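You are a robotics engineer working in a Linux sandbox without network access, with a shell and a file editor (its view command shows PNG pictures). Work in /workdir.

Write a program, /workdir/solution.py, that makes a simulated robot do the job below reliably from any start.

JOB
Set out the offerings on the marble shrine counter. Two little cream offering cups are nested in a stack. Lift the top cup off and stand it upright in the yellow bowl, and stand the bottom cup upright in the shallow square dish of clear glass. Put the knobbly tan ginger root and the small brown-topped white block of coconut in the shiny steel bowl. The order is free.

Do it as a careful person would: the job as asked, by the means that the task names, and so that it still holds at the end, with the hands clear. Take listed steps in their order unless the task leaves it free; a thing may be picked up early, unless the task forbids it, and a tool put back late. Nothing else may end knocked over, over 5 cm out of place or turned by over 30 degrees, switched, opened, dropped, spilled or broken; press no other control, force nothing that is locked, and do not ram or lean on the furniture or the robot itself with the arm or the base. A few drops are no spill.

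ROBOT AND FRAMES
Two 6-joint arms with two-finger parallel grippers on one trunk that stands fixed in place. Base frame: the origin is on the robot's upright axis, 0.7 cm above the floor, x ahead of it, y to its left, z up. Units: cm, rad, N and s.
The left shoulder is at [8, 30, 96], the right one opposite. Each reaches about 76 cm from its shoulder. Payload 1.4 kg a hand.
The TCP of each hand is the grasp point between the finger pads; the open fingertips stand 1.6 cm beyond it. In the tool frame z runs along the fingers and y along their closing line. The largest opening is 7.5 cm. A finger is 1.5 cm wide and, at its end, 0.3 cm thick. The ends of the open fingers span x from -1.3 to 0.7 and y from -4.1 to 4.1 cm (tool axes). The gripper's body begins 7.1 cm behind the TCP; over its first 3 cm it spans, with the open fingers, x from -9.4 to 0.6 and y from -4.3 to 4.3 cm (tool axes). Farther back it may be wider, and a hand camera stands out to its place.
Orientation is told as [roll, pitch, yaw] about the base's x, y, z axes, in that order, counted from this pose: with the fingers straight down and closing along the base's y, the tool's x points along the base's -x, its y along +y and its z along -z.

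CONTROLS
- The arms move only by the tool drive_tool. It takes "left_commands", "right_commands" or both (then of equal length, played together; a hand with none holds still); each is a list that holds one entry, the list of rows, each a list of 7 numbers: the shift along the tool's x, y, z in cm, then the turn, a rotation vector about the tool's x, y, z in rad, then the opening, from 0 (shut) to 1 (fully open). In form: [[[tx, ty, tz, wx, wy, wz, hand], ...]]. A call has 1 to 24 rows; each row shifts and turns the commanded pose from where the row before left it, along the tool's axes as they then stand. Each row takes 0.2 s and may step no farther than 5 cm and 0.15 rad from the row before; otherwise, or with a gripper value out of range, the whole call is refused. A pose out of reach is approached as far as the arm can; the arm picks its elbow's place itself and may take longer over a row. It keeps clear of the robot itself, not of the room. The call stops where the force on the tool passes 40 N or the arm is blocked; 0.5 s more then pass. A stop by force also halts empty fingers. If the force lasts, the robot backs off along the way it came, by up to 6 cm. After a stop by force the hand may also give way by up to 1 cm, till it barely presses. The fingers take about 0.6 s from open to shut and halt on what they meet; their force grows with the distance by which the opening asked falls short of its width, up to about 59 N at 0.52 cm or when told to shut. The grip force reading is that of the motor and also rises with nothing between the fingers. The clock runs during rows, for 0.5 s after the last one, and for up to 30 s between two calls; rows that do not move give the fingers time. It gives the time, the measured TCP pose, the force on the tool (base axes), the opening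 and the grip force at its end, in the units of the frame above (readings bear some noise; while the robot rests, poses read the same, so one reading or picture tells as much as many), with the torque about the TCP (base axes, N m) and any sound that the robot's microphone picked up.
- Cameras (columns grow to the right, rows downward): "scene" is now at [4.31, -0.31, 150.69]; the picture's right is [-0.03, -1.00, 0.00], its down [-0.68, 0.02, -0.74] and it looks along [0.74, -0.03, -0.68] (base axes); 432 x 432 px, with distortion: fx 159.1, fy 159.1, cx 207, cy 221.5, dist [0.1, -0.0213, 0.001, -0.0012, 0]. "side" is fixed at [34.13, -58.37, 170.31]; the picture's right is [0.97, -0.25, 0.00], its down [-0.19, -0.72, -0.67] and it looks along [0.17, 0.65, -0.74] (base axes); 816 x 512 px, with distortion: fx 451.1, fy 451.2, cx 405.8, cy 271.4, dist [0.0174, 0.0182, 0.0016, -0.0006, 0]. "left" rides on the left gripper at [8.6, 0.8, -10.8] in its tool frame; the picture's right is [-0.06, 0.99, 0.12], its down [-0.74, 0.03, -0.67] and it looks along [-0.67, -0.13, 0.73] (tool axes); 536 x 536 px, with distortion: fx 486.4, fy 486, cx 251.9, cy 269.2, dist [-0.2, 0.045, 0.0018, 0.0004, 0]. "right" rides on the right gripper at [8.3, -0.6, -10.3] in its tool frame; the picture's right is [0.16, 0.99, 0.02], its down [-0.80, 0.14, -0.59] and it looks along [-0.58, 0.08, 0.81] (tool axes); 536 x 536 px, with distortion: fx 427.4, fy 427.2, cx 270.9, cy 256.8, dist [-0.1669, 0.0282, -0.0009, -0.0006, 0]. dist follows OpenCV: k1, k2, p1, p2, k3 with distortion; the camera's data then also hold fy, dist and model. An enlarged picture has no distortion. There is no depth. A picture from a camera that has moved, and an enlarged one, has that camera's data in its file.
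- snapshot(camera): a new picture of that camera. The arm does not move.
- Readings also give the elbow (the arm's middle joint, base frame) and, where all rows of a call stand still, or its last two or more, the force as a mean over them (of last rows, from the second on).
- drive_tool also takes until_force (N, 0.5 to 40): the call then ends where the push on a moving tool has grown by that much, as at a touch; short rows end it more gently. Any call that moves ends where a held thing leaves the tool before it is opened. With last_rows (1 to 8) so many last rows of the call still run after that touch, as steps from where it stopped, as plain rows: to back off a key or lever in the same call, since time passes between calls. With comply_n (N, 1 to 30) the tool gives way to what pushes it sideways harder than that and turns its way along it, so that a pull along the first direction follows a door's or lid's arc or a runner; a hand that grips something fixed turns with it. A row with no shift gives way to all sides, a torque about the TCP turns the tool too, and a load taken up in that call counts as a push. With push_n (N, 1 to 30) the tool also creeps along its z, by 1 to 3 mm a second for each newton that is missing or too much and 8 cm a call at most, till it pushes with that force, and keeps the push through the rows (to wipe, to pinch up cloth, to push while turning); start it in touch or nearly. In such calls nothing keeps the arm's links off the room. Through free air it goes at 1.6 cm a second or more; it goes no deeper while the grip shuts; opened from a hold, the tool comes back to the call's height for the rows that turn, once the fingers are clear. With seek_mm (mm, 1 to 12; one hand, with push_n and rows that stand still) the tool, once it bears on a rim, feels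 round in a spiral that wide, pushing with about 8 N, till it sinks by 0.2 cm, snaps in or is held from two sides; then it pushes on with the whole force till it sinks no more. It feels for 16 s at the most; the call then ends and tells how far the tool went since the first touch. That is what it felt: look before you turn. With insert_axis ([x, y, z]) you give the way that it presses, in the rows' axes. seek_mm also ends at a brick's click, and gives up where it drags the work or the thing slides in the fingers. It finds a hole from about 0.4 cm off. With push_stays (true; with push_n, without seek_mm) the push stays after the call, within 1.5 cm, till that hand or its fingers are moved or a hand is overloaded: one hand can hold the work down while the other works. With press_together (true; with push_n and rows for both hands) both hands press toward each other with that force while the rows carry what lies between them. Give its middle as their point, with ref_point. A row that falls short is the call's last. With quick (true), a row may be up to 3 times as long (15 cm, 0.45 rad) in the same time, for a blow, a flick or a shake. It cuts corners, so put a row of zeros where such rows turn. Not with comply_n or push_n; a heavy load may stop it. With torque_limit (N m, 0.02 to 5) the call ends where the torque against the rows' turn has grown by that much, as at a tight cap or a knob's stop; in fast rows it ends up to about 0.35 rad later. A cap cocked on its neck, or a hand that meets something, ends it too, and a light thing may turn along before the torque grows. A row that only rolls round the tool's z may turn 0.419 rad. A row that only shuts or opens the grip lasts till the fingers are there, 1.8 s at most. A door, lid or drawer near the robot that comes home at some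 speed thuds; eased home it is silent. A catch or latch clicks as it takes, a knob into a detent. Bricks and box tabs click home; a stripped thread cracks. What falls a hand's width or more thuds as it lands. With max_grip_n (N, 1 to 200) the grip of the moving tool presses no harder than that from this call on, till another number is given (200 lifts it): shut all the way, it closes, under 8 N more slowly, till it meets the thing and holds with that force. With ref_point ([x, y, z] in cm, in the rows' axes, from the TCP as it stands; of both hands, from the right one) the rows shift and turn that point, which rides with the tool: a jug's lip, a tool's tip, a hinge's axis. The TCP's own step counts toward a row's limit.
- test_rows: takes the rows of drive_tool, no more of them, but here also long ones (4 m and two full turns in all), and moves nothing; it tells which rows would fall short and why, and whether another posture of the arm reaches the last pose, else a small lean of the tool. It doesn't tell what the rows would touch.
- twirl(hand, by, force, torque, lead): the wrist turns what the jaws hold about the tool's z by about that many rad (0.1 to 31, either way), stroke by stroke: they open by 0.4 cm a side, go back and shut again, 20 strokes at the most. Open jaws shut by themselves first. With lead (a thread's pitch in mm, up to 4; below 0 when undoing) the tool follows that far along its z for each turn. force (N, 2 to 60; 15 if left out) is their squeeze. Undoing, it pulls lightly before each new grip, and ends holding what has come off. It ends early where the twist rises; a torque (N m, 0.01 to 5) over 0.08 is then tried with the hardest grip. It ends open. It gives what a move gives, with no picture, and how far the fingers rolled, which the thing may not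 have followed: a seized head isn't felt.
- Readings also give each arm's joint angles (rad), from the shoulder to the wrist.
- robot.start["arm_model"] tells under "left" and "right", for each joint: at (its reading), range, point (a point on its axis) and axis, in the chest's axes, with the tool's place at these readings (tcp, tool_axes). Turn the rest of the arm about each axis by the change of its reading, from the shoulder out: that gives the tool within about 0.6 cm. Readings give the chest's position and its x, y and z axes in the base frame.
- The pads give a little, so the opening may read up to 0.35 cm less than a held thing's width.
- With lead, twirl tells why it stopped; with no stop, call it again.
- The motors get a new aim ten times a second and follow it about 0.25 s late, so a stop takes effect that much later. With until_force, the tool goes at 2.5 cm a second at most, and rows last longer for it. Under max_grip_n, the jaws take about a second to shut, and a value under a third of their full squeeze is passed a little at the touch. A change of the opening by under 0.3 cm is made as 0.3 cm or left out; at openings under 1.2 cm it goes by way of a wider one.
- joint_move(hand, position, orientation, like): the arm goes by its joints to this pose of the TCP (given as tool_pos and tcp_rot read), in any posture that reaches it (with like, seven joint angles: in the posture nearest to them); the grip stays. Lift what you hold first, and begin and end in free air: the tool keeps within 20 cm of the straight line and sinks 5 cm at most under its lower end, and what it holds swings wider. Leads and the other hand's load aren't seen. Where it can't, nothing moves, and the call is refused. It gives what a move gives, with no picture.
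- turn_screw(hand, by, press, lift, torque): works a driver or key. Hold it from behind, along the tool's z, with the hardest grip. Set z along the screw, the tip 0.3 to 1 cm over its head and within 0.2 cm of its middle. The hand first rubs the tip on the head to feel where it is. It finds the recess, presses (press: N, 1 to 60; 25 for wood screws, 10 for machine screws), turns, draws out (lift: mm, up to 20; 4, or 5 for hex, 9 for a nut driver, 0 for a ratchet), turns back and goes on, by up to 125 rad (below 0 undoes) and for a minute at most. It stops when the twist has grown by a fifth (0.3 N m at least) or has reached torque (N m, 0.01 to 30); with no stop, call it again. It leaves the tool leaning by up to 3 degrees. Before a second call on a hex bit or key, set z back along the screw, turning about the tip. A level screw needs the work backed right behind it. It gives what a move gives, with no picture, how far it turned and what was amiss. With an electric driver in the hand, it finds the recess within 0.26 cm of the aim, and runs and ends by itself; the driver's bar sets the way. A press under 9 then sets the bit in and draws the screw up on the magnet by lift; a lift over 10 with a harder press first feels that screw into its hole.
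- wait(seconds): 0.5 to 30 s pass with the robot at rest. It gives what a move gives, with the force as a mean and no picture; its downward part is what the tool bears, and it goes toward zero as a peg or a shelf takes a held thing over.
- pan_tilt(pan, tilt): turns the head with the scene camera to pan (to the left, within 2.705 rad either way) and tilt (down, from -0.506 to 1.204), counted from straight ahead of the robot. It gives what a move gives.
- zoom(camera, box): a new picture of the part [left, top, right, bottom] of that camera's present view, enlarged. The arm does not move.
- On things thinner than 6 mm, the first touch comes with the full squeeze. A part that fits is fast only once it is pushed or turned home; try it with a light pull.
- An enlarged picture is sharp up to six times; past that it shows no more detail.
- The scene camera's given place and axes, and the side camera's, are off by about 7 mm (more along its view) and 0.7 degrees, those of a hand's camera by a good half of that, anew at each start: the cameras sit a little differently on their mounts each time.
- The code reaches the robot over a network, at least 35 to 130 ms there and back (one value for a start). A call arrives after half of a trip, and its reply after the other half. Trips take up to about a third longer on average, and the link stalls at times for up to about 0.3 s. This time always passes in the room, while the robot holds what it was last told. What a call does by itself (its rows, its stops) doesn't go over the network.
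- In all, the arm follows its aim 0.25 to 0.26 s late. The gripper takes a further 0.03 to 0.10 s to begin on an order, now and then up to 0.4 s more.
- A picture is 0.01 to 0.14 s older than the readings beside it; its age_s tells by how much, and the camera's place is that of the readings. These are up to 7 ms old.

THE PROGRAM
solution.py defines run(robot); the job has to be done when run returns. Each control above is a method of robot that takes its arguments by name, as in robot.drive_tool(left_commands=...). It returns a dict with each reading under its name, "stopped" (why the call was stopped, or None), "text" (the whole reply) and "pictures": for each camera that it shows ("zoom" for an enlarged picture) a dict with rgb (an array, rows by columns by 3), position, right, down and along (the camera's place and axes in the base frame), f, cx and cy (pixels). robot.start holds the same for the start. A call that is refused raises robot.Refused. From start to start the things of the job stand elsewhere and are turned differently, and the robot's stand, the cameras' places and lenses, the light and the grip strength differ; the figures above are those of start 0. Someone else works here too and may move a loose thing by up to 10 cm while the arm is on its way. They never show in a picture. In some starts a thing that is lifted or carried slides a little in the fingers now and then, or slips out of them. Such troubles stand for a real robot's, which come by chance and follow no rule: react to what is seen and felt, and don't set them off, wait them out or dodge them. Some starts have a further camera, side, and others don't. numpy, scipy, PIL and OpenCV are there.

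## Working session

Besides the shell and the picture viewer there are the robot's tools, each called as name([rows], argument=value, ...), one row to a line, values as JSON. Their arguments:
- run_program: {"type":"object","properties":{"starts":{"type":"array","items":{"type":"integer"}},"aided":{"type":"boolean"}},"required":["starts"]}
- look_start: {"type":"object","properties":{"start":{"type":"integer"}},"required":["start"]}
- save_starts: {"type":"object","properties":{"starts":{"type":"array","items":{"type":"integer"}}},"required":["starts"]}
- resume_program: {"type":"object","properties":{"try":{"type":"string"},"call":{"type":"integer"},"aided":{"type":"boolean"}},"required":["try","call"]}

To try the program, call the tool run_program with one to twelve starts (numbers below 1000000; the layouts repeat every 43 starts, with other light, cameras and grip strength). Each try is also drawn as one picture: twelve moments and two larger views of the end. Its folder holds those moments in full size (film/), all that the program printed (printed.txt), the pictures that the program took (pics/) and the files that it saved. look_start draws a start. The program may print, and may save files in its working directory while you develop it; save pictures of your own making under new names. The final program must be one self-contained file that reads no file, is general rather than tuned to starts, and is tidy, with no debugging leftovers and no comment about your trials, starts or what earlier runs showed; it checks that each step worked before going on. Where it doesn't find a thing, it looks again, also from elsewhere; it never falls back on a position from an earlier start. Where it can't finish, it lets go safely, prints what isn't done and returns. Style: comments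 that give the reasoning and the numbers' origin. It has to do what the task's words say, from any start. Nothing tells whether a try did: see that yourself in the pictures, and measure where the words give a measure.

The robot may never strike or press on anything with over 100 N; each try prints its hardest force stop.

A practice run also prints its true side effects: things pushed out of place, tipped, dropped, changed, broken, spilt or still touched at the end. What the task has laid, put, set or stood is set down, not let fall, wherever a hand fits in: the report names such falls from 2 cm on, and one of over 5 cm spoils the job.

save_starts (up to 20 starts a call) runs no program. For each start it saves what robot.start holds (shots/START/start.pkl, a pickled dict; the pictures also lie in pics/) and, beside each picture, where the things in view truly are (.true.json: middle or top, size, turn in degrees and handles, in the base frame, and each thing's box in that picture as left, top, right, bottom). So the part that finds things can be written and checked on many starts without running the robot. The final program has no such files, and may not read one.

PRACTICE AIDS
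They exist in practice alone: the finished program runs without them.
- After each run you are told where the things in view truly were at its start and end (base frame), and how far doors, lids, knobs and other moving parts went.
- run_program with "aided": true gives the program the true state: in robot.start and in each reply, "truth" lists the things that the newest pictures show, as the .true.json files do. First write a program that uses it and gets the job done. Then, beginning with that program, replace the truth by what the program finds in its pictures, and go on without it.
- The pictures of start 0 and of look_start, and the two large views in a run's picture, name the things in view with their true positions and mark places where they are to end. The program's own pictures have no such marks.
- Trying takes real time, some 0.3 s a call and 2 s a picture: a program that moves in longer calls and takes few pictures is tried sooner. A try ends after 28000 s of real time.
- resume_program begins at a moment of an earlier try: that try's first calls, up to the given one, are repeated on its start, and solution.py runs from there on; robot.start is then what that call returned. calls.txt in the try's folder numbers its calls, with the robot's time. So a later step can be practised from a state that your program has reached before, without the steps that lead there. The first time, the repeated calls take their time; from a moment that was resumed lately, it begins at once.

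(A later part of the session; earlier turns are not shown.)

```bash
cd /workdir/dev && cat parts/40_arm.py parts/50_plan.py
```

```text
# ---------------------------------------------------------------------- arms

SIDES = {"left": 1.0, "right": -1.0}
# Link lengths (cm) and the forearm's crank (rad), as robot.start["arm_model"] gives them.
UPPER_ARM, FOREARM, CRANK, WRIST, TOOL_AHEAD, TOOL_ASIDE = 26.4, 25.22, 0.2402, 7.4, 16.66, 4.4
# Ranges of swivel, shoulder, elbow and the wrist's pitch, yaw and roll, a little inside the true
# ones. The elbow keeps a bend, for a nearly straight arm can't be steered lengthwise.
LOWEST = np.array([-2.4, -1.45, CRANK + 0.33, -1.44, -1.44, -1.95])
HIGHEST = np.array([2.4, 2.0, 2.95, 1.44, 1.44, 1.95])
# How far each joint's command has to lead it before friction lets it move (rad, on the low side).
FRICTION = np.array([0.002, 0.006, 0.004, 0.002, 0.002, 0.002])
FULL_OPENING = 7.5
RELEASE = 1.0  # how much wider than the load the fingers open to let go, cm
SQUEEZE = 30  # N, half of what the gripper can: firm, and harmless to china, root and dried nut
CORNER = np.array([0.6, 0.0, 1.6])  # of the fingertips: their lowest point when the hand tilts forward
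# A finger's two outer edges as its camera sees them: x, distance from the pad's face, z (tool axes).
FINGER_EDGES = ([(0.6, 0, 1.6), (-0.73, 0, 1.6), (-3.93, 0, -3.0)],
                [(0.6, 0.24, 1.6), (0.6, 0.52, 0), (0.6, 0.74, -1.2), (0.6, 2.16, -4.5)])


def orientation(yaw, tilt):
    """Tool axes with a level closing line, the fingers tilted from straight down toward `yaw`."""
    yaw, tilt = np.broadcast_arrays(yaw, tilt)
    z = np.sin(tilt)[..., None] * heading(yaw) - np.cos(tilt)[..., None] * UP
    y = heading(yaw + np.pi / 2)
    return np.stack([np.cross(y, z), y, z], -1)


def both_fingers(points, width):
    """Points of one finger, with y counted from its pad, on each of the two at this opening."""
    points = np.array(points, float) + (0, width / 2, 0)
    return points, points * (1, -1, 1)


def finger_mask(picture, width):
    """What the fingers cover in a picture that is given in the tool's frame."""
    back, side = FINGER_EDGES
    blade, root = [*back, *side[:3]], [*back[1:], *side[2:], (0.6, 3, -6), (-9, 0, -6)]
    return np.any([hull_mask(picture, part) for points in (blade, root) for part in both_fingers(points, width)], 0)


class Arm:
    """One arm. Its poses and joint angles are the true ones, in the chart's frame, not those read."""

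    def __init__(self, robot, hand):
        self.robot, self.hand = robot, hand
        self.base = np.array([6.0, 30 * SIDES[hand], 96.0])  # on the swivel's axis
        self.reply = robot.start
        # The true tool differs from its reading as by errors of the wrist's joints and a shift.
        self.shift, self.wrist_error, self.located = np.zeros(3), np.zeros(6), False
        self.command = self.reading()
        self.aim = self.joints(*self.command)
        self.sense, self.trim = np.zeros(6), np.zeros(6)
        self.opening = FULL_OPENING
        self.held, self.held_width = None, 0.0  # a thing in the tool's frame, and the opening it gives
        self.lens = (np.array(robot.start["pictures"][hand]["position"]) - self.command[0]) @ self.command[1]
        self.mount_errors = []

    def reading(self):
        axes = Rotation.from_euler("xyz", self.reply[self.hand + "_tcp_rot"]).as_matrix() * (-1, 1, -1)
        return np.array(self.reply[self.hand + "_tool_pos"], float), axes

    def measured(self):
        position, axes = self.reading()
        return self.joints(position + self.shift, axes) + self.wrist_error

    def pose(self):
        return self.pose_at(self.measured())

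    def correct(self, position, axes):
        """Take this as the tool's present pose."""
        joints = self.measured()
        turns = least_squares(lambda x: turn_vector(axes.T @ self.links(joints + np.r_[0, 0, 0, x])[1]), np.zeros(3))
        change = np.r_[0, 0, 0, turns.x]
        self.wrist_error, self.aim = self.wrist_error + change, self.aim + change
        self.shift = self.shift + position - self.pose()[0]
        self.located = True

    def width(self):
        return self.reply[self.hand + "_width"]

    def links(self, joints):
        """Places of shoulder, elbow, wrist and TCP, and the tool's axes, as they would be read."""
        swivel, shoulder, elbow, pitch, yaw, roll = np.moveaxis(joints, -1, 0)[..., None]
        out, across = heading(swivel[..., 0]), heading(swivel[..., 0] + np.pi / 2)

        def slant(angle):
            return np.sin(angle) * out + np.cos(angle) * UP

        droop = shoulder + elbow + pitch
        z = np.cos(yaw) * slant(droop) + np.sin(yaw) * across
        under = slant(droop + np.pi / 2)
        x = np.cos(roll) * under + np.sin(roll) * np.cross(z, under)
        steps = [self.base + 2 * out, UPPER_ARM * slant(shoulder), FOREARM * slant(shoulder + elbow - CRANK),
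                 WRIST * slant(droop) + TOOL_AHEAD * z + TOOL_ASIDE * x]
        return np.cumsum(steps, 0), np.stack([x, np.cross(z, x), z], -1)

    def pose_at(self, joints):
        places, axes = self.links(joints)
        return places[3] + self.shift, axes

    def joints(self, position, axes):
        """Joint angles for true poses; out of reach, the elbow comes out straight."""
        x, z = axes[..., 0], axes[..., 2]
        wrist = position - self.shift - TOOL_AHEAD * z - TOOL_ASIDE * x - self.base
        swivel = bearing(wrist)
        out, across = heading(swivel), heading(swivel + np.pi / 2)
        droop = np.arctan2((z * out).sum(-1), z[..., 2]) % (2 * np.pi)
        ahead = length(wrist * LEVEL) - 2 - WRIST * np.sin(droop)
        high = wrist[..., 2] - WRIST * np.cos(droop)
        cosine = (ahead ** 2 + high ** 2 - UPPER_ARM ** 2 - FOREARM ** 2) / (2 * UPPER_ARM * FOREARM)
        bend = np.arccos(cosine.clip(-1, 1))
        shoulder = np.arctan2(ahead, high) - np.arctan2(FOREARM * np.sin(bend), UPPER_ARM + FOREARM * np.cos(bend))
        under = np.cos(droop)[..., None] * out - np.sin(droop)[..., None] * UP
        roll = np.arctan2((x * np.cross(z, under)).sum(-1), (x * under).sum(-1))
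        return np.stack([swivel, shoulder, bend + CRANK, droop - shoulder - bend - CRANK,
                         np.arcsin((z * across).sum(-1).clip(-1, 1)), roll], -1)

    def reaches(self, position, axes):
        joints = self.joints(position, axes)
        return ((joints > LOWEST) & (joints < HIGHEST)).all(-1)

    def nearest(self, position, axes):
        """Joints for a pose; if need be with the fingers tilted up, which reaches farther, or drawn back."""
        tilts, backs = combinations(np.arange(0, 41) * DEGREE, np.arange(0, 8.0, 0.5))
        way = bearing(position - self.base)
        positions = position - backs[:, None] * heading(way)
        turned = turn(tilts[:, None] * heading(way - np.pi / 2)) @ axes
        best = np.argmin(tilts + 0.15 * backs + 9 * ~self.reaches(positions, turned))
        return self.joints(positions[best], turned[best]).clip(LOWEST, HIGHEST)

    def folded(self):
        """Joints with the hand before the chest, clear of the counter and below the head's view of it."""
        side = SIDES[self.hand]
        return self.joints(np.array([23, 13 * side, 103]) + self.shift,
                           orientation(-45 * DEGREE * side, 60 * DEGREE)) + self.wrist_error

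    def balls(self, joints, width):
        """Centres and radii of balls that stand for the hand and the arm at these joint angles."""
        share, z = combinations((0, 0.4, 1), (1.6, 1.0, 0.3, -0.5, -1.4, -2.4, -3.4, -4.4, -5.4))
        x = 0.6 - share * (1.33 + 0.7 * (1.6 - z))
        thickness = np.interp(-z, (-1.6, 0, 1.2, 5.4), (0.24, 0.52, 0.74, 2.55))
        fingers = np.vstack(both_fingers(np.column_stack([x, thickness, z]), width))
        housing = np.column_stack(combinations((-0.4, -8.4), (-3.6, -1.2, 1.2, 3.6), (-6.3, -7.9)))
        camera = self.lens + (0.7, 0, -1.0)  # a 2 cm cube behind its lens, on a stalk
        stalk = np.linspace((0.5, 0, -12), camera, 5)[:-1]
        motor = np.linspace((-4.4, 0, -10), (-4.4, 0, -19), 3)
        groups = [(fingers, 0.0), (housing, 1.2), (camera[None], 1.45), (stalk, 0.9), (motor, 3.6)]
        places, axes = self.links(joints)
        hand = np.vstack([points for points, _ in groups]) @ np.swapaxes(axes, -1, -2)
        arm = np.concatenate([np.linspace(places[i], places[i + 1], 5, axis=-2)[..., 1:, :] for i in (0, 1)], -2)
        radii = np.concatenate([np.full(len(points), radius) for points, radius in groups] + [np.full(8, 4.0)])
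        return np.concatenate([hand + places[3][..., None, :], arm], -2) + self.shift, radii

    def mask(self, picture):
        """What the arm and its load cover in a picture from the head, with a margin for their doubt."""
        centres, radii = self.balls(self.aim, self.width())
        corners = unit(np.column_stack(combinations(*[(-1.0, 0, 1)] * 3)))
        shells = centres[:, None] + (radii[:, None, None] + (0.6 if self.located else 1.2)) * corners
        parts = [shells[:27], shells[27:54], shells[54:70], shells[70:75], shells[[75, 76, 77, -1]],
                 shells[78:82], shells[81:]]
        mask = np.any([hull_mask(picture, part.reshape(-1, 3)) for part in parts], 0)
        return mask | self.load().mask(picture) if self.held else mask

    def load(self):
        return self.held.moved(*self.pose())

    def drive(self, steps):
        """Send one row for each of these joint aims, each led by the friction and the trim."""
        for start in range(0, len(steps), 24):
            rows, (position, before) = [], self.command
            for joints, sense in steps[start:start + 24]:
                led = joints - self.wrist_error + sense * FRICTION + self.trim
                places, axes = self.links(led.clip(LOWEST - 0.06, HIGHEST + 0.06))
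                rows.append(np.r_[(places[3] - position) @ before, turn_vector(before.T @ axes),
                                  self.opening / FULL_OPENING].tolist())
                position, before = places[3], axes
            self.reply = self.robot.drive_tool(**{self.hand + "_commands": [rows]}, max_grip_n=SQUEEZE)
            self.command, self.aim, self.sense = (position, before), joints, sense
            if self.reply["stopped"]:  # the robot then takes the measured pose as the commanded one
                self.command, self.aim, self.trim = self.reading(), self.measured(), np.zeros(6)
            self.feel_load()
            if self.reply["stopped"]:
                raise Setback(f"the {self.hand} arm was stopped")

    def feel_load(self):
        """Fingers that have closed farther than on their load have lost it."""
        if self.held and self.width() < self.held_width - 1.0:
            self.held, self.opening = None, self.width()
            raise Setback(f"the load slipped out of the {self.hand} hand")

    def sense_toward(self, change):
        return np.where(np.abs(change) > 0.002, np.sign(change), self.sense)

    def follow(self, waypoints, pace=3.0):
        """Go through these joint angles in straight lines, at `pace` cm a row."""
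        steps = []
        for start, end in zip([self.aim, *waypoints], waypoints):
            positions, axes = self.pose_at(np.linspace(start, end, 9))
            travel = length(np.diff(positions, axis=0)).max()
            turning = length(turn_vector(axes[1:] @ axes[:-1].transpose(0, 2, 1))).max()
            count = int(np.ceil(8 * max(travel, 35 * turning) / pace))
            self.sense = self.sense_toward(end - start)
            steps += [(joints, self.sense) for joints in np.linspace(start, end, count + 1)[1:]]
        self.drive(steps)

    def settle(self, joints, tolerance=0.12, rounds=6):
        """Go slowly to these joint angles, and trim the command till the readings agree."""
        self.follow([joints], pace=1.0)
        for _ in range(rounds):
            if np.abs(self.pose_at(joints)[0] - self.pose()[0]).max() < tolerance:
                break
            error = (joints - self.measured()).clip(-0.03, 0.03)
            self.trim = (self.trim + 0.9 * error).clip(-0.04, 0.04)
            self.drive([(joints, self.sense_toward(error))])

    def grip(self, opening):
        self.opening = float(np.clip(opening, 0, FULL_OPENING))
        self.drive([(self.aim, self.sense)] * 2)

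    def take(self, thing, width):
        """Shut the fingers on a thing of about this width; False, with the fingers open, if it isn't there."""
        opening = self.opening
        self.grip(0)
        if abs(self.width() - width) > 1.2:
            self.grip(opening)
            return False
        held = thing.seen_from(*self.pose())
        self.held, self.held_width = held.moved(held.middle * (0, -1, 0)), self.width()  # the pads centre it
        return True

    def release(self):
        self.held = None
        self.grip(self.width() + RELEASE)

    def pause(self, seconds):
        self.reply = self.robot.wait(seconds=seconds)
        self.feel_load()

    def photo(self):
        """A picture from the hand, in the tool's frame; the fingertips in it set the camera's place right."""
        position, axes = self.reading()
        picture = Picture.of(self.robot.snapshot(camera=self.hand)["pictures"][self.hand])
        picture = picture.moved(-position @ axes, axes.T)
        if not self.held and len(self.mount_errors) < 5:
            lines = [pair for edge in FINGER_EDGES for line in both_fingers(edge, self.width())
                     for pair in zip(line, line[1:])]
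            points = np.vstack([np.linspace(a, b, 12)[1:-1] for a, b in lines])
            tangents = np.repeat([b - a for a, b in lines], 10, 0)
            edges, error = Edges(picture, ~picture.valid), np.zeros(3)
            for soft, spread in ((8, 0.45), (2.5, 0.15), (0.8, 0.06)):
                error, score = climb(lambda errors: edges.support(points - errors[:, None], tangents,
                                                                  np.ones(len(points)), soft),
                                     error, [spread] * 3, 9, 300)
            if score > 0.6:
                self.mount_errors.append(error)
        if self.mount_errors:
            picture.position += np.median(self.mount_errors, 0)
            self.lens = picture.position
        return picture

    def look(self, chart):
        """Take a picture and find from it the load's pose and the hand's. Gives the picture's edges."""
        picture = self.photo()
        hidden = finger_mask(picture, self.width())
        if self.held:
            self.follow_load(Edges(picture.moved(*self.pose()), hidden))
            hidden |= grow(self.held.mask(picture), 4)
        found = chart.locate(picture, hidden, *self.pose(), 0.45 if self.located else 1.0)
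        if found:
            self.correct(*found)
        return Edges(picture.moved(*self.pose()), hidden)

    def follow_load(self, edges):
        """See how far the load has slid in the fingers; its weight takes it downward."""
        slid = edges.fit(self.load(), shift=(0.1, 0.1, 0.3), soft=7)
        if slid.score > 0.47:
            self.held = slid.seen_from(*self.pose())


# ------------------------------------------------------------------ planning

Grasp = namedtuple("Grasp", "cost position axes opening width held")
Landing = namedtuple("Landing", "cost position axes fall spot above")  # above: where the load clears the rim


def grips(thing):
    """Ways to pinch a thing: (point, its height over the fingertips, closing angle or None, width, cost)."""
    if thing.kind == "stack":
        # 1.2 cm of the top cup stand out, and the fingertips must stay above the lower rim.
        return [(thing.at_height(4.8), 0.85, None, 4.7, 0.0)]
    if thing.kind == "cup" and thing.axes[2, 2] < -0.5:  # on its head
        return [(thing.middle, 0.7, None, 4.3, 0.0)]
    if thing.kind == "cup" and not thing.upright:  # by foot and mouth, which serves only to move it nearer
        return [(thing.middle + 0.5 * UP, 0.4, bearing(thing.axes[:, 2]), 3.5, 30.0)]
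    if thing.kind == "cup":
        # The deeper the pinch, the farther the cup can slide in it; the higher, the farther the hand reaches.
        return [(thing.at_height(3.6), depth, None, 4.7, 1.7 - depth) for depth in (1.7, 1.25, 0.85)]
    along = bearing(thing.axes[:, int(abs(thing.axes[2, 0]) > 0.5)])  # its longest level axis
    if thing.kind == "coconut":
        return [(thing.middle, 0.45, closing, np.ptp(thing.surface @ heading(closing)), cost)
                for closing, cost in ((along + np.pi / 2, 0.0), (along, 0.2))]
    return [(thing.middle, 0.75, along + np.pi / 2, 3.0, 0.0), (thing.middle, 0.75, along, 5.9, 2.0)]


def pinches(thing, way):
    """Families of tool poses that pinch a thing: (tilts to it, positions, axes, width, opening, costs)."""
    if thing.kind == "cup" and not thing.upright and thing.axes[2, 2] > -0.5:
        # On its side: across its rim or its waist, from any side that is free, with the pads' tips.
        tilts, sides = combinations(np.arange(-20, 131, 5) * DEGREE, np.arange(0, 360, 4) * DEGREE)
        axes = thing.axes @ orientation(sides, tilts)
        for height, width, play, cost in ((3.6, 4.7, 1.8, 0.0), (3.6, 4.7, 1.0, 2.0), (1.4, 4.0, 1.4, 3.0)):
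            yield tilts, thing.at_height(height) - axes @ (-0.25, 0, 0.9), axes, width, width + play, cost
    for point, depth, closing, width, cost in grips(thing):
        tilts, yaws = combinations(np.arange(14, 71, 2) * DEGREE, way + np.arange(-80, 81, 4) * DEGREE)
        askew = 0 * yaws if closing is None else np.abs((yaws - closing) % np.pi - np.pi / 2) * width
        axes = orientation(yaws, tilts)
        # The point goes in the middle of the stretch that the pads have at its height.
        ahead = np.clip(depth / np.tan(2 * tilts), -0.4, 0.6)
        positions = point - depth * UP - ahead[:, None] * heading(yaws) - axes @ CORNER
        costs = np.where(askew < 1.6, cost + (askew / 0.7) ** 2 + (tilts - 40 * DEGREE) ** 2, np.inf)
        yield tilts, positions, axes, width, min(width + (1.8 if closing is None else 2.8), FULL_OPENING), costs


def attitudes(held, in_vessel):
    """How a load may be held to be let go: tool axes, leans from them (degrees) and what each lean costs."""
    level = orientation(0.0, 45 * DEGREE)
    if held.kind in FOODS or abs(held.axes[1, 2]) > 0.5:
        leans = np.arange(-27, 34, 6)
        return level, leans, (leans / 60) ** 2
    level = orientation(0.0, np.arctan2(-held.axes[0, 2], -held.axes[2, 2]))  # the cup is then upright
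    if in_vessel:
        leans = np.arange(-9, 10, 3)
        return level, leans, (leans / 7) ** 2
    # By its shape, a cup rocks back onto its foot from up to 39 degrees, and falls onto its side from up
    # to 128. A fallen cup that can't be stood up at one go is laid down nearer, for a second go.
    leans = np.r_[-27:28:9, 72:121:8, -120:-71:8]
    return level, leans, np.where(np.abs(leans) < 39, (leans / 7) ** 2, 25 + ((np.abs(leans) - 75) / 15) ** 2)


def lifted(thing):
    """What comes along when this thing is pinched and lifted."""
    return Thing("cup", thing.at_height(1.2), thing.axes, thing.scale) if thing.kind == "stack" else thing


class Planner:
    """Chooses poses and ways for one arm among the things that it must not touch."""

    def __init__(self, arm, counter, obstacles):
        self.arm, self.counter, self.obstacles = arm, counter, obstacles

    def clearance(self, joints, width, load=None):
        """Least gap to the surroundings: of the fingers (with their load), and of the rest."""
        centres, radii = self.arm.balls(joints, width)
        if load:
            positions, axes = self.arm.pose_at(joints)
            centres = np.concatenate([centres, positions[:, None] + load.surface @ axes.transpose(0, 2, 1)], 1)
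            radii = np.r_[radii, np.zeros(len(load.surface))]
        gaps = self.counter.distance(centres)
        for thing in self.obstacles:
            near = ((centres[..., :2] - thing.place[:2]) ** 2).sum(-1) < (thing.shape.radius + 8) ** 2
            gaps[near] = np.minimum(gaps[near], thing.distance(centres[near]))
        gaps -= radii
        return gaps[:, radii == 0].min(1), gaps[:, radii > 0].min(1)

    def strain(self, positions, axes, width):
        """A cost for standing at these poses: infinite out of reach or in touch, small where at ease."""
        cost = np.full(len(positions), np.inf)
        able = self.arm.reaches(positions, axes)
        if able.any():
            joints = self.arm.joints(positions[able], axes[able])
            fingers, rest = self.clearance(joints, width)
            ease = (np.maximum(1.2 - rest, 0) ** 2 + 3 * np.maximum(0.8 - fingers, 0) ** 2
                    + 0.4 * joints[:, 4] ** 2 + 8 * np.maximum(LOWEST[2] + 0.3 - joints[:, 2], 0) ** 2)
            cost[able] = np.where(np.minimum(fingers, rest) > 0.15, ease, np.inf)
        return cost

    def grasps(self, thing):
        """The best grasp for each way of pinching and each tilt, cheapest first."""
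        found = []
        for tilts, positions, axes, width, opening, costs in pinches(thing, bearing(thing.place - self.arm.base)):
            sight_lines = np.linspace(positions + axes @ self.arm.lens, thing.middle, 9)[:-2]
            sight_gaps = np.min([other.distance(sight_lines) for other in self.obstacles], (0, 1))
            costs = costs + self.strain(positions, axes, opening) + (1.5 - sight_gaps).clip(0, 1.5)
            for tilt in np.unique(tilts[np.isfinite(costs)]):
                i = np.argmin(np.where(tilts == tilt, costs, np.inf))
                held = lifted(thing).seen_from(positions[i], axes[i])
                found.append(Grasp(costs[i], positions[i], axes[i], opening, width, held))
        return sorted(found, key=lambda grasp: grasp.cost)

    def landing(self, held, width, spots, spot_costs):
        """The best pose to let go of a load over one of these spots, or None."""
        level, leans, lean_costs = attitudes(held, spots[0, 2] > self.counter.z + 0.1)
        way = bearing(spots.mean(0) - self.arm.base)
        lean, yaws, which = combinations(np.arange(len(leans)), way + np.arange(-45, 46, 15) * DEGREE,
                                         np.arange(len(spots)))
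        axes = turn(yaws[:, None] * UP) @ turn(leans[lean, None] * (0, -DEGREE, 0)) @ level
        positions = spots[which] - axes @ held.middle
        points = positions[:, None] + held.surface @ axes.transpose(0, 2, 1)
        floor, rim = np.full(points.shape[:2], self.counter.z), self.counter.z + 1
        for thing in self.obstacles:
            if length(spots - thing.place).min() < 8:
                floor, rim = np.maximum(floor, thing.top_under(points)), max(rim, thing.surface[:, 2].max())
        aboves = positions + (rim + 1.5 - points[..., 2].min(1))[:, None] * UP
        positions[:, 2] += (floor - points[..., 2]).max(1)
        falls = (positions + axes @ held.middle - spots[which])[:, 2] - held.shape.height / 2
        per_cm = 4.0 if held.kind == "cup" else 1.5
        costs = spot_costs[which] + lean_costs[lean] + per_cm * falls
        best = Landing(np.inf, None, None, None, None, None)
        for rise in np.arange(0, 5.0, 0.25):  # where the hand doesn't fit in, it stops short
            worth = np.flatnonzero((costs + per_cm * rise < best.cost) & (falls + rise < 4.5))
            totals = costs[worth] + per_cm * rise + self.strain(positions[worth] + rise * UP, axes[worth],
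                                                                width + RELEASE)
            if len(worth) and totals.min() < best.cost:
                i = worth[np.argmin(totals)]
                best = Landing(totals.min(), positions[i] + rise * UP, axes[i], falls[i] + rise, spots[which[i]], aboves[i])
        return best

    def transfer(self, thing, spots, spot_costs):
        """The grasp that goes best with a landing on one of these spots: (cost, grasp)."""
        best = np.inf, None
        for grasp in self.grasps(thing):
            if grasp.cost + 0.3 > best[0]:
                break
            landing = self.landing(grasp.held, grasp.width, spots, spot_costs)
            if grasp.cost + landing.cost < best[0]:
                best = grasp.cost + landing.cost, grasp
        return best

    def go_to_see(self, position, axes, back):
        """Go for a look at `position` from about `back` cm before it, clear of everything."""
        yaw, width = bearing(axes[:, 2]), max(self.arm.opening, self.arm.width())
        tilt = min(np.arccos(-axes[2, 2]), 42 * DEGREE)
        backs, rises = combinations(np.linspace(back, 0, 5), np.arange(0, 10.0, 1.5))
        positions = position - backs[:, None] * heading(yaw) + rises[:, None] * UP
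        joints = np.array([self.arm.nearest(p, orientation(yaw, tilt)) for p in positions])
        gaps = np.minimum(*self.clearance(joints, width, self.arm.held))
        costs = rises - backs + 20 * np.maximum((1.5 if self.arm.located else 3.0) - gaps, 0)
        if self.arm.held:  # if it slips, it is to land on the counter
            costs += 20 * np.maximum(self.counter.front + 6 - positions @ self.counter.inward, 0)
        self.go(joints[np.argmin(costs)])

    def route(self, goal, width):
        """Joint waypoints to the goal: the shortest way, up and back as need be, that keeps clear."""
        arm, ends = self.arm, np.array([self.arm.aim, goal])
        end_places, end_axes = arm.pose_at(ends)
        end_gaps = np.minimum(*self.clearance(ends, width, arm.held))
        margin = 1.8 if arm.located else 3.0

        def leg_cost(start, end):
            joints = np.linspace(start, end, 2 + int(np.abs(end - start).max() / 0.04))
            places = arm.pose_at(joints)[0]
            # Near its ends, a way need be no clearer than they are.
            wanted = np.minimum(margin, (end_gaps + 0.2 * length(places[:, None] - end_places)).min(1) - 0.1)
            lack = np.maximum(wanted - np.minimum(*self.clearance(joints, width, arm.held)), 0).max()
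            if arm.held:
                lack += 0.1 * np.maximum(self.counter.front + 4 - places @ self.counter.inward, 0).mean()
            return length(np.diff(places, axis=0)).sum() + 40 * lack

        offsets = list(itertools.product((0, 3, 6, 10, 15), (0, 6, 13, 22)))
        firsts, lasts = ([arm.nearest(place + rise * UP - back * heading(end[0]), axes) for rise, back in offsets
                          if length((place - arm.base) * LEVEL) - back > 20 or not back]
                         for end, place, axes in zip(ends, end_places, end_axes))
        firsts = [(leg_cost(ends[0], joints), arm.pose_at(joints)[0], joints) for joints in firsts]
        lasts = [(leg_cost(joints, ends[1]), arm.pose_at(joints)[0], joints) for joints in lasts]
        pairs = [(a[0] + b[0], length(a[1] - b[1]), a[2], b[2]) for a in firsts for b in lasts]
        best, way = np.inf, None
        for cost, span, first, last in sorted(pairs, key=lambda pair: pair[0] + pair[1]):
            if cost + span < best - 0.5:
                cost += leg_cost(first, last)
                if cost < best:
                    best, way = cost, [first, last, goal]
        return way

    def go(self, goal):
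        self.arm.follow(self.route(goal, max(self.arm.opening, self.arm.width())))
```

```bash
cd /workdir/dev && cat parts/60_job.py
```

```text
# ------------------------------------------------------------------- the job

TRIES = 6  # for each thing: enough for a change of hands, a moved thing and a slip, twice over


class Scene:
    """What stands where on the counter, as the head camera last saw it."""

    def __init__(self, robot, arms):
        self.robot, self.arms = robot, arms
        self.wide = Picture.of(robot.snapshot(camera="scene")["pictures"]["scene"])
        # One picture gives no distances: the top is first taken to be as high as the shoulders,
        # and then moved along the sight lines till the two bowls come out at their size.
        z, eye = arms[0].base[2], self.wide.position[2]
        yaw = counter_heading(self.wide, bearing(self.wide.axes[:, 2]), z)
        self.counter = find_counter([self.wide], yaw, z, 3, arms)
        pictures = self.enlargements()
        survey = Survey(pictures, self.counter, arms)
        bowls = [survey.find(kind, self.counter.middle) for kind in BOWLS]
        scale = np.mean([max(found, key=lambda bowl: bowl.score).scale for found in bowls if found] or [1.0])
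        self.counter = find_counter(pictures, yaw, eye - (eye - z) / scale, 8, arms)
        # While the cups are nested, "top cup" stands for the stack and there is no "bottom cup".
        self.things = {kind: Thing(kind, self.counter.middle) for kind in (*VESSELS, *FOODS)}
        self.things["top cup"] = Thing("stack", self.counter.middle)
        self.missing = set(self.things)  # those whose place isn't known, or that are in a hand
        self.ornaments, self.chart, self.first = [], None, None
        self.review(pictures)

    def enlargements(self, middles=np.linspace(-0.8, 0.8, 5) * SPAN, reach=15):
        """Enlarged pictures of the stretches of the counter that lie within `reach` cm of these middles."""
        counter, pictures = self.counter, []
        for along in middles:
            corners = [counter.leftward * (along + aside) + counter.inward * depth + counter.z * UP
                       for aside in (-reach, reach) for depth in (counter.front - 6, counter.back + 8)]
            uv = self.wide.project(np.array(corners)).clip(0, self.wide.rgb.shape[1::-1])
            if np.ptp(uv, axis=0).min() > 12:
                box = np.r_[uv.min(0), uv.max(0)].astype(int).tolist()
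                pictures.append(Picture.of(self.robot.zoom(camera="scene", box=box)["pictures"]["zoom"]))
        return pictures

    def known(self, *but):
        return [thing for name, thing in self.things.items() if name not in (*but, *self.missing)]

    def vessel_round(self, thing):
        """The name of the vessel that a thing is in, or None."""
        for name in VESSELS.keys() - self.missing:
            vessel = self.things[name]
            if vessel.shape.radii(vessel.inward(thing.middle)) < vessel.shape.top[-2, 0] - 1:
                return name
        return None

    def is_home(self, name):
        if name not in self.things or name not in HOMES or name in self.missing:
            return False
        return self.vessel_round(self.things[name]) == HOMES[name] and (name in FOODS or self.things[name].upright)

    def review(self, pictures=None, handled=None):
        """Look over the whole counter, with the arms out of the way, and find everything anew.

        A thing that was `handled` but not delivered may now rest in another way, so it is searched for afresh.
        """
        survey = Survey(pictures or self.enlargements(), self.counter, self.arms, self.first)
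        self.first = self.first or survey
        # The best known go first, so that a lost cup isn't taken for its twin.
        order = sorted(self.things, key=lambda name: 0.5 if name == handled else name in self.missing)
        self.missing |= {handled} - {None}
        if "top cup" in self.missing and "bottom cup" in self.things:
            self.check_nesting(survey)
        for name in order:
            if name in self.things:
                self.seek(survey, name)
        self.ornaments = survey.ornaments(self.known())
        self.chart = survey.chart(self.known())

    def glance(self, place, sought=None):
        """Look past the arm at what stands about a place, for someone may have moved it. Is `sought` seen?"""
        survey = Survey(self.enlargements([place @ self.counter.leftward], 24), self.counter, self.arms, self.first)
        seen = {}
        for name, thing in self.things.items():
            if name == sought or name not in self.missing and not self.is_home(name) and survey.edges.shows(thing):
                seen[name] = self.seek(survey, name)
                if name in self.missing:
                    raise Setback(f"the {VESSELS.get(name, name)} is no longer where it was")
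        return seen.get(sought)

    def check_nesting(self, survey):
        """A top cup that is lost may have dropped back into the other."""
        cup = self.things["bottom cup"]
        stack = survey.refit(Thing("stack", cup.place, cup.axes, cup.scale))
        if stack.score > max(1, survey.refit(cup).score):
            del self.things["bottom cup"]
            self.things["top cup"] = stack
            self.missing -= {"top cup", "bottom cup"}

    def candidates(self, survey, name):
        """Lists of matches for a thing: first those at its last place, then those anywhere."""
        last = self.things[name]
        if name not in self.missing:
            vessel = name in HOMES and self.vessel_round(last)
            yield survey.find_in(last.kind, self.things[vessel]) if vessel else [survey.refit(last)]
        found = survey.find(last.kind, last.middle, self.known(name) + self.ornaments)
        if last.kind in RESTS:
            taken = {self.vessel_round(other) for other in self.known(name) if other.kind == last.kind}
            for vessel in VESSELS.keys() - taken - self.missing:
                found += survey.find_in(last.kind, self.things[vessel])
        yield found

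    def seek(self, survey, name):
        """Find a thing anew, and tell whether it is seen. If not, it is missing, unless its place is hidden."""
        last, found = self.things[name], []

        def merit(thing):  # a match as and where the thing was counts for more than a stray one
            expected = name not in self.missing and length(thing.middle - last.middle) < 2
            return thing.score + 0.25 * expected - 0.1 * (not thing.upright)

        for matches in self.candidates(survey, name):
            found += matches
            if any(thing.score > 1.1 for thing in found):
                break
        best = max(found, key=merit, default=None)
        # A bowl's wall may hide what is behind it, and a food that was let go in it; a cup in it must show.
        excused = (name not in self.missing and not (last.kind == "cup" and self.vessel_round(last))
                   and not survey.edges.shows(last, self.known(name)))
        if best and (best.score > 1.1 if excused else merit(best) > 1):
            self.things[name] = best
            self.missing.discard(name)
            return True
        if not excused:
            self.missing.add(name)
        return False

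    def spots_in_home(self, name, arm):
        """Places for a thing on its vessel's floor, and what each costs."""
        home = self.things[HOMES[name]]
        way = bearing(home.place - arm.base)
        if name in FOODS:  # to one side, so that both lie on the floor; in a far bowl, on the near slope
            short, aside = combinations((-1.2, 0, 1.2, 2.4, 3.4), (-1.6, 0, 1.6))
            costs = 0.05 * short ** 2 + 1.2 * ((aside == 0) & (short < 2))
        else:
            room = home.shape.top[1, 0] * home.scale - SHAPES["cup"].wall[0, 0]
            short, aside = combinations(np.array([-0.5, -0.25, 0, 0.25, 0.5, 0.8]) * room, [0.0])
            costs = 3 * (short / room) ** 2
        spots = (home.at_height(home.shape.floor) - short[:, None] * heading(way)
                 + aside[:, None] * heading(way + np.pi / 2))
        return spots, costs

    def free_spots(self, arms, near):
        """Bare places on the counter, in the head's view, that these arms reach well, and what each costs."""
        counter, obstacles = self.counter, self.known() + self.ornaments
        along, depth = combinations(np.arange(-SPAN, SPAN, 2.5), np.arange(counter.front + 6, counter.back - 6, 2.5))
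        spots = along[:, None] * counter.leftward + depth[:, None] * counter.inward + counter.z * UP
        sight_lines = spots + np.linspace(0, 10, 4)[:, None, None] * unit(self.wide.position - spots)
        gaps = np.min([thing.distance(sight_lines) for thing in obstacles], (0, 1))
        costs = 0.01 * length(spots - near) + np.maximum(5.5 - gaps, 0) ** 2
        for arm in arms:
            axes = orientation(bearing(spots - arm.base), 42 * DEGREE)
            costs += Planner(arm, counter, obstacles).strain(spots + 2.2 * UP, axes, FULL_OPENING).clip(0, 30)
            costs += (np.maximum(length(spots - arm.base) - 50, 0) / 6) ** 2
        best = np.argsort(costs)[:4]
        return spots[best], costs[best]


class Job:
    def __init__(self, robot):
        self.arms = [Arm(robot, hand) for hand in SIDES]
        self.troubles = Setback, robot.Refused
        for arm in self.arms:
            # The hands start below the top and near its edge: they come straight up, then fold.
            position, axes = arm.pose()
            raised = np.array([min(position[0], 37.5), position[1], max(position[2], 100.5)])
            arm.follow([arm.joints(raised, axes), arm.folded()])
        self.scene = Scene(robot, self.arms)

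    def planner(self, arm, *but):
        return Planner(arm, self.scene.counter, self.scene.known(*but) + self.scene.ornaments)

    def confirm(self, arm, name, doubt=0.35):
        """Look from the hand: is the thing within about `doubt` cm of its place? If so, that is refined.

        Gives None where another thing hides it, so that the hand can't tell.
        """
        edges, thing = arm.look(self.scene.chart), self.scene.things[name]
        eye = edges.picture.position
        nearer = [other for other in self.scene.known(name, "glass")
                  if length(other.middle - eye) - other.shape.radius < length(thing.middle - eye)]
        yaw = 0.08 if thing.kind in FOODS or not thing.upright else 0.02 * thing.shape.square
        seen = Edges(edges.picture, edges.hidden | covered(edges.picture, nearer)).fit(
            thing, shift=(doubt, doubt, 0.1), twist=(0, 0, yaw), soft=6)
        if not Edges(edges.picture, ~edges.picture.valid).shows(thing, nearer) and seen.score < 0.55:
            return None
        if seen.score < 0.33:
            return False
        too_high = (seen.place - thing.place) * UP  # it stands on the counter, so this is the hand's error
        arm.shift = arm.shift - too_high
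        self.scene.things[name] = seen.moved(-too_high)
        return True

    def pick(self, arm, name, grasp, spots):
        """Take a thing up, with a grasp that suits the spots where it is to go."""
        scene = self.scene

        def sighted(doubt):
            if self.confirm(arm, name, doubt) is False:
                raise Setback(f"the {name} is no longer where it was")
            return scene.things[name]

        arm.opening = FULL_OPENING
        self.planner(arm).go_to_see(grasp.position + 7 * UP, grasp.axes, 7)
        sighted(0.35)
        scene.glance(grasp.position)
        thing = scene.things[name]
        _, grasp = self.planner(arm, name).transfer(thing, *spots)
        if not grasp:
            raise Setback(f"there is no way to take the {name}")
        offset = grasp.position - thing.place
        arm.opening = grasp.opening
        along_pads = UP - grasp.axes[2, 1] * grasp.axes[:, 1]
        self.planner(arm).go(arm.nearest(grasp.position + 3.2 * along_pads, grasp.axes))
        thing = sighted(0.25)
        for _ in range(3):
            arm.settle(arm.nearest(thing.place + offset, grasp.axes))
            # From down here the camera sees the flat foods edge-on, which tells little but their height.
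            thing = sighted(0.05 if name in FOODS else 0.15)
            if length(thing.place + offset - arm.pose()[0]) < (0.25 if thing.kind == "stack" else 0.35):
                break
        if not arm.take(lifted(thing), grasp.width):
            raise Setback(f"the fingers missed the {name}")
        position, axes = arm.pose()
        scene.things[name] = lifted(thing)
        scene.missing.add(name)
        if thing.kind == "stack":
            scene.things["bottom cup"] = Thing("cup", thing.place, thing.axes, thing.scale)
            self.part_cups(arm)
        arm.follow([arm.nearest(position + rise * UP, axes) for rise in (2, 4.2)], pace=1.0)
        arm.look(scene.chart)

    def part_cups(self, arm):
        """Nested cups cling. Raise the top one just a little, and watch the other slide off it."""
        (position, axes), lower = arm.pose(), self.scene.things["bottom cup"]
        for _ in range(10):
            arm.settle(arm.nearest(position + 0.8 * UP, axes), 0.2, 4)
            arm.pause(3.0)
            picture = arm.photo().moved(*arm.pose())
            edges = Edges(picture, ~picture.valid)
            standing, hanging = (edges.fit(cup, shift=(0.2, 0.2, 0.06), soft=4)
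                                 for cup in (lower, lower.moved(arm.pose()[0] - position)))
            if standing.score > hanging.score + 0.05:
                return
        arm.settle(arm.nearest(position, axes), 0.2, 2)
        arm.release()
        raise Setback("the cups don't come apart")

    def landing(self, arm, spots):
        landing = self.planner(arm).landing(arm.held, arm.width(), *spots)
        if landing.position is None:
            raise Setback(f"the {arm.hand} hand can't set its load down there")
        return landing

    def bring_home(self, arm, name):
        """Carry the load over its vessel, checking from before it and from above that it is still there."""
        scene, home = self.scene, HOMES[name]
        last_seen = np.full(3, np.inf)
        for rise in (1, 3, 5, 7):  # from higher up, the load hides less of the vessel
            landing, vessel = self.landing(arm, scene.spots_in_home(name, arm)), scene.things[home]
            self.planner(arm).go_to_see(landing.above + rise * UP, landing.axes, 11)
            seen = self.confirm(arm, home) or scene.glance(vessel.place, home)
            if not seen or length(scene.things[home].place - vessel.place) > 1.5:
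                continue
            # From above, little of the vessel may be in view; then a second look from here decides.
            unmoved, last_seen = length(scene.things[home].place - last_seen) < 1, scene.things[home].place
            self.planner(arm).go(arm.nearest(landing.above, landing.axes))
            if self.confirm(arm, home, 0.25) or unmoved:
                return self.set_down(arm, name, self.landing(arm, scene.spots_in_home(name, arm)))
        raise Setback(f"the {VESSELS[home]} is no longer where it was")

    def put_on_counter(self, arm, name, spots):
        landing = self.landing(arm, spots)
        self.planner(arm).go(arm.nearest(landing.above + UP, landing.axes))
        arm.look(self.scene.chart)
        self.set_down(arm, name, self.landing(arm, spots))

    def set_down(self, arm, name, landing):
        """Lower the load and let go. The bowls are light and tip if pressed, so the hand stops just short."""
        short = 0.35 if name in FOODS else 0.05
        arm.settle(arm.nearest(landing.position + (short + 1.0) * UP, landing.axes), 0.2, 2)
        arm.settle(arm.nearest(landing.position + short * UP, landing.axes), 0.3, 1)
        self.scene.things[name] = arm.load().levelled(landing.spot[2])
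        self.scene.missing.discard(name)
        arm.release()
        arm.follow([arm.nearest(place, landing.axes) for place in np.linspace(arm.pose()[0], landing.above, 3)[1:]], 1.2)

    def plan(self, name):
        """The arm and the grasp for a thing, and the spots on the counter if it can't go home at one go."""
        scene, thing = self.scene, self.scene.things[name]

        def cheapest(halts):
            plans = [(*self.planner(arm, name).transfer(thing, *(halt or scene.spots_in_home(name, arm))), arm, halt)
                     for arm, halt in halts]
            return min(plans, key=lambda plan: plan[0])[1:]

        if name in FOODS or thing.upright:
            grasp, arm, halt = cheapest((arm, None) for arm in self.arms)
            if not grasp:  # the arm that reaches it passes it to the one that reaches its vessel
                first, second = (min(self.arms, key=lambda arm: length(end.place - arm.base))
                                 for end in (thing, scene.things[HOMES[name]]))
                grasp, arm, halt = cheapest([(first, scene.free_spots({first, second}, thing.place))])
        else:  # near its shoulder and the counter's edge, a hand can tilt most either way to stand a cup up
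            grasp, arm, halt = cheapest((arm, scene.free_spots([arm], arm.base)) for arm in self.arms)
        if not grasp:
            raise Setback(f"there is no way to take the {name}")
        return grasp, arm, halt

    def move(self, name):
        grasp, arm, halt = self.plan(name)
        scene, delivered = self.scene, False
        try:
            self.pick(arm, name, grasp, halt or scene.spots_in_home(name, arm))
            if halt:
                self.put_on_counter(arm, name, halt)
            else:
                self.bring_home(arm, name)
                delivered = True
        except self.troubles as trouble:
            print(f"Moving the {name}: {trouble}.")
            if name in scene.missing:  # the search for it begins under the hand
                scene.things[name] = scene.things[name].moved(arm.pose()[0] - scene.things[name].middle)
            self.back_off(arm, name)
        self.fold(arm)
        scene.review(handled=None if delivered else name)

    def back_off(self, arm, name):
        """Leave a step that failed: set the load down on bare marble, and rise over all that is loose."""
        for _ in range(2):
            if arm.held:
                with contextlib.suppress(*self.troubles):
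                    self.put_on_counter(arm, name, self.scene.free_spots([arm], arm.pose()[0]))
        with contextlib.suppress(*self.troubles):
            if arm.held:
                arm.release()
            position, axes = arm.pose()
            rise = max(self.scene.counter.z + 11 - position[2], 0)
            arm.follow([arm.nearest(position + share * rise * UP, axes) for share in (0.3, 0.6, 1)], 1.5)

    def fold(self, arm):
        for _ in range(3):
            with contextlib.suppress(*self.troubles):
                self.planner(arm).go(arm.folded())
                break
            self.back_off(arm, None)
        arm.trim = np.zeros(6)

    def search(self, names):
        """Look again for things that aren't seen: from the head, then all round from each hand."""
        scene, counter = self.scene, self.scene.counter
        scene.review()
        for arm in self.arms:
            post = arm.base * LEVEL + 33 * counter.inward + (counter.z + 18) * UP
            for aside in (-50, 0, 50):  # a hand's camera spans 60 degrees
                if names & scene.missing:
                    yaw = counter.yaw + SIDES[arm.hand] * aside * DEGREE
                    arm.opening = FULL_OPENING
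                    self.planner(arm).go(arm.nearest(post, orientation(yaw, 30 * DEGREE)))
                    edges = arm.look(scene.chart)
                    edges.picture.valid = ~grow(edges.hidden, 6)
                    survey = Survey([edges.picture], counter, [other for other in self.arms if other is not arm])
                    for name in names & scene.missing:
                        scene.seek(survey, name)
            self.fold(arm)

    def work(self):
        scene, tries = self.scene, dict.fromkeys(HOMES, 0)
        while True:
            undone = [name for name in HOMES if not scene.is_home(name)]
            ready = [name for name in undone if name in scene.things and tries[name] < TRIES]
            if not ready:
                break
            name = min(ready, key=tries.get)
            needed = {name, HOMES[name]}
            tries[name] += 1
            try:
                if needed & scene.missing:
                    self.search(needed)
                if needed & scene.missing:
                    tries[name] += 2
                else:
                    self.move(name)
            except self.troubles as trouble:
                print(f"Moving the {name}: {trouble}.")
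                for arm in self.arms:
                    self.fold(arm)
        for name in undone:
            print(f"Not done: the {name} isn't seen in the {VESSELS[HOMES[name]]}.")


def run(robot):
    Job(robot).work()
```

```bash
cd /workdir/dev && cp -r parts old/parts_run020 && cat ed.py && cat debug.py && cat x3.py && cat lg.sh
```

```text
import os; os.chdir('/workdir/dev')
def sub(f,a,b):
    s=open(f).read(); assert s.count(a)==1,(f,a,s.count(a)); open(f,'w').write(s.replace(a,b))
def cut(f,a,z,b):
    s=open(f).read(); assert s.count(a)==1,(f,a,s.count(a)); i=s.index(a); j=s.index(z,i+1) if z else len(s); open(f,'w').write(s[:i]+b+s[j:])
H,P,S,V,A,L,J=('parts/'+n for n in sorted(os.listdir('parts')))


# ===== development wrappers (not part of the final program)
import pickle as _pk, time as _tm, traceback as _tb
np.set_printoptions(precision=2,suppress=True,linewidth=200)
_NM={'offering cup':'cup','yellow dish':'yellow','glass ashtray':'glass','fresh ginger root':'ginger','weighing bowl':'steel','dried coconut piece':'coconut'}
_G={'t':0,'n':0,'calls':0,'J':[],'tiles':[]}
def _log(*a):
    with open('log.txt','a') as f: print(f"{_G['calls']:3d} {_G['t']:6.1f}",*[f'{x:.2f}' if isinstance(x,(float,np.floating)) else x for x in a],file=f)
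def _draw(pic,things,tag,flip=True,hidden=None):
    im=np.clip(pic.rgb,0,255).astype(np.uint8)[...,::-1].copy()
    if hidden is not None: cv2.drawContours(im,cv2.findContours(hidden.astype(np.uint8),1,1)[0],-1,(255,128,0),1)
    for th in things:
        p,t,v=th.shape.outline(th.inward(pic.position)[None])
        for u in pic.project(th.outward(p[0][v[0]])): cv2.circle(im,tuple(int(x) for x in np.round(u).clip(-999,9999)),1,(0,0,255),-1)
    if flip: im=im[::-1,::-1].copy()
    cv2.putText(im,f"{_G['calls']} {tag}",(4,22),0,.7,(0,255,255),2);cv2.imwrite(f"{'h' if flip else 's'}{_G['calls']:03d}.jpg",im)
def _wrap(cls,name,after):
    if not hasattr(cls,name): return
    f=getattr(cls,name)
    def g(self,*a,**k):
        t0=_tm.process_time();r=f(self,*a,**k);_G['dt']=_tm.process_time()-t0;after(self,r,*a,**k);return r
    setattr(cls,name,g)
def _ori(R): return f'yaw {bearing(R[:,2])/DEGREE:.0f} tilt {np.arccos(-R[2,2])/DEGREE:.0f}'
def _lean(th): return np.arccos(np.clip(th.axes[2,2],-1,1))/DEGREE
def _fit(s,r,th,*a,**k):
    _G['fit']=(s,r,th)
    if k.get('soft')==4: _log('   part',r.score,r.place-th.place)
_wrap(Edges,'fit',_fit)
_wrap(Chart,'locate',lambda s,r,*a:_G.update(loc=r is not None))
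def _look(s,r,*a):
    _log('  look',s.hand[0],'reg' if _G['loc'] else 'NOREG',s.shift,s.wrist_error[3:]/DEGREE,*(['held',s.held.middle,f'lean {_lean(s.load()):.0f}',s.held.score] if s.held else []))
    _draw(r.picture,[s.load()] if s.held else [],'look')
_wrap(Arm,'look',_look)
_c=Job.confirm
def _confirm(s,arm,name,*a,**k):
    try: return _c(s,arm,name,*a,**k)
    finally:
        E,r,th=_G['fit'];_log('  confirm',name,r.score,r.place-th.place);_draw(E.picture,[r]+([arm.load()] if arm.held else []),f'{name} {r.score:.2f}')
Job.confirm=_confirm
_wrap(Arm,'settle',lambda s,r,j,*a,**k:_log('  settle',s.pose()[0]-s.pose_at(j)[0],'trim',(s.trim*1e3).round().astype(int),'F',s.reply[s.hand+'_ft_force']))
_wrap(Arm,'grip',lambda s,r,o,*a:_log('  grip',float(o),'->',s.width(),s.reply[s.hand+'_finger_force']))
_wrap(Arm,'drive',lambda s,r,st,*a,**k:_G['J'].append((s.hand,len(st),s.aim,s.sense,s.trim,s.measured())))
_wrap(Planner,'transfer',lambda s,r,th,*a,**k:_log('transfer',s.arm.hand,th.kind,f"reach {length((th.place-s.arm.base)*LEVEL)-2:.0f}",*([r[0],'grasp',r[1].cost,_ori(r[1].axes),r[1].width] if r[1] else ['none']),f"{_G['dt']:.1f}s"))
_wrap(Survey,'__init__',lambda s,r,*a:_G.update(survey=s))
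def _upd(s,r,*a,tag='survey',**k):
    _log(tag,*([f'z {s.counter.z:.1f} {s.counter.front:.0f}-{s.counter.back:.0f}'] if a else []),*[f'|{n[:3]} '+('MISSING' if n in s.missing else f'{t.place[0]:.1f},{t.place[1]:.1f} {t.score:.2f}'+'H'*int(s.is_home(n))+('' if t.upright else f' L{_lean(t):.0f}/{bearing(t.axes[:,2])/DEGREE:.0f}')) for n,t in s.things.items()],f"{_G['dt']:.1f}s")
    if tag=='survey' and _G['truth']: _log('  truth',*[f"|{n[:4]} {t['centre'][0]},{t['centre'][1]} y{t['yaw']:.0f} t{t.get('tilt',0)}" for n,t in _G['truth'].items()])
    _draw(_G['survey'].view,s.known()+s.ornaments,'',False,_G['survey'].hidden)
_wrap(Scene,'review',_upd);_wrap(Scene,'glance',lambda s,r,*a:_upd(s,r,tag='  glance'))
_wrap(Job,'landing',lambda s,r,*a:_log('  landing',r.cost,_ori(r.axes),'fall',r.fall,f"{_G['dt']:.1f}s"))
def _tiles(s,r,*a,**k):
    _pk.dump(dict(tiles=[(p.rgb.astype(np.uint8),p.position,p.axes,p.focal,p.centre) for p in r],counter=(s.counter.z,s.counter.yaw,s.counter.front,s.counter.back),
        things={n:(t.kind,t.place,t.axes,t.scale) for n,t in getattr(s,'things',{}).items()},truth=list(_G['truth'].values())),open(f"tiles{_G['calls']:03d}.pkl",'wb'))
_wrap(Scene,'enlargements',_tiles)
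def _seek(s,r,sv,name):
    if sv.view.position[2]<140:
        _log('  handseek',name,name not in s.missing,s.things[name].place,s.things[name].score);_draw(sv.view,s.known(),'',False,sv.hidden)
_wrap(Scene,'seek',_seek)
class _Spy:
    def __init__(s,r): s._r=r;_G['truth']={}
    def __getattr__(s,n):
        f=getattr(s._r,n)
        if n in ('start','Refused'): return f
        def g(**k):
            r=f(**k);_G['calls']+=1;_G['t']=r.get('time_s',_G['t'])
            if r.get('stopped'): _log('STOPPED',r['stopped'])
            for key in r:
                if 'reach' in key or 'sound' in key or 'heard' in key: _log('NOTE',key,r[key])
            cups=[t for t in r.get('truth',[]) if t['name']=='offering cup']
            for t in r.get('truth',[]):
                if t['name'] in _NM:
                    key=_NM[t['name']]
                    if key=='cup':
                        if len(cups)<2: continue
                        key+=str(cups.index(t))
                    o=_G['truth'].get(key)
                    if o and key in ('yellow','steel','glass') and length(np.subtract(o['centre'],t['centre']))>.35: _log('TRUTH moved',key,o['centre'],t['centre'])
                    _G['truth'][key]=t
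            return r
        return g
_run=run
def print(*a,_p=print,**k):
    if 'file' not in k: _log('PRINT',*a)
    _p(*a,**k)
def run(robot):
    try: _run(_Spy(robot))
    except BaseException: _log(_tb.format_exc());raise
    finally: _pk.dump(_G['J'],open('joints.pkl','wb'));_log('end cpu',_tm.process_time())

# development only: open the fingers in mid-carry, once for each thing
_rng=np.random.default_rng()
_DROP={'left':{'top cup'},'most':6,'name':None,'open':None,'count':0}
_bh=Job.bring_home
def _bring(self,arm,name):
    if name in _DROP['left']:
        _DROP['left'].discard(name);_DROP['name']=name;_DROP['count']=int(_rng.integers(2,_DROP.get('most',11)))
    try: return _bh(self,arm,name)
    finally: _DROP['name']=None
Job.bring_home=_bring
_dr=Arm.drive
def _drive(self,steps):
    if _DROP['name'] and self.held:
        if _DROP['count']<len(steps):
            k=_DROP['count'];steps=(steps+[steps[-1]]*3)[:k+3];_DROP['open']=min((self.width()+1.5)/7.5,1)
            name=_DROP['name'];_DROP['name']=None
            _dr(self,steps);_log('INJECT',name,'height',self.load().surface[:,2].min())
            self.held_width=99;self.feel_load()
        _DROP['count']-=len(steps)
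    _dr(self,steps)
Arm.drive=_drive
_ga=_Spy.__getattr__
def _ga2(s,n):
    g=_ga(s,n)
    if n!='drive_tool' or _DROP['open'] is None: return g
    def h(**k):
        rows=(k.get('left_commands') or k.get('right_commands'))[0]
        for r in rows[-3:]: r[6]=_DROP['open']
        _DROP['open']=None
        return g(**k)
    return h
_Spy.__getattr__=_ga2
#!/bin/sh
# condensed log: cups only
grep -E "survey|truth|PRINT|INJECT|handseek|TRUTH|STOPPED|confirm (top|yel)|transfer.*cup|grip|landing|NOTE" ../runs/$1/log.txt | sed -E 's/\|(ste|gla|gin|coc)[^|]*//g; s/ +/ /g; s/the commanded.*//' | cut -c1-150
```

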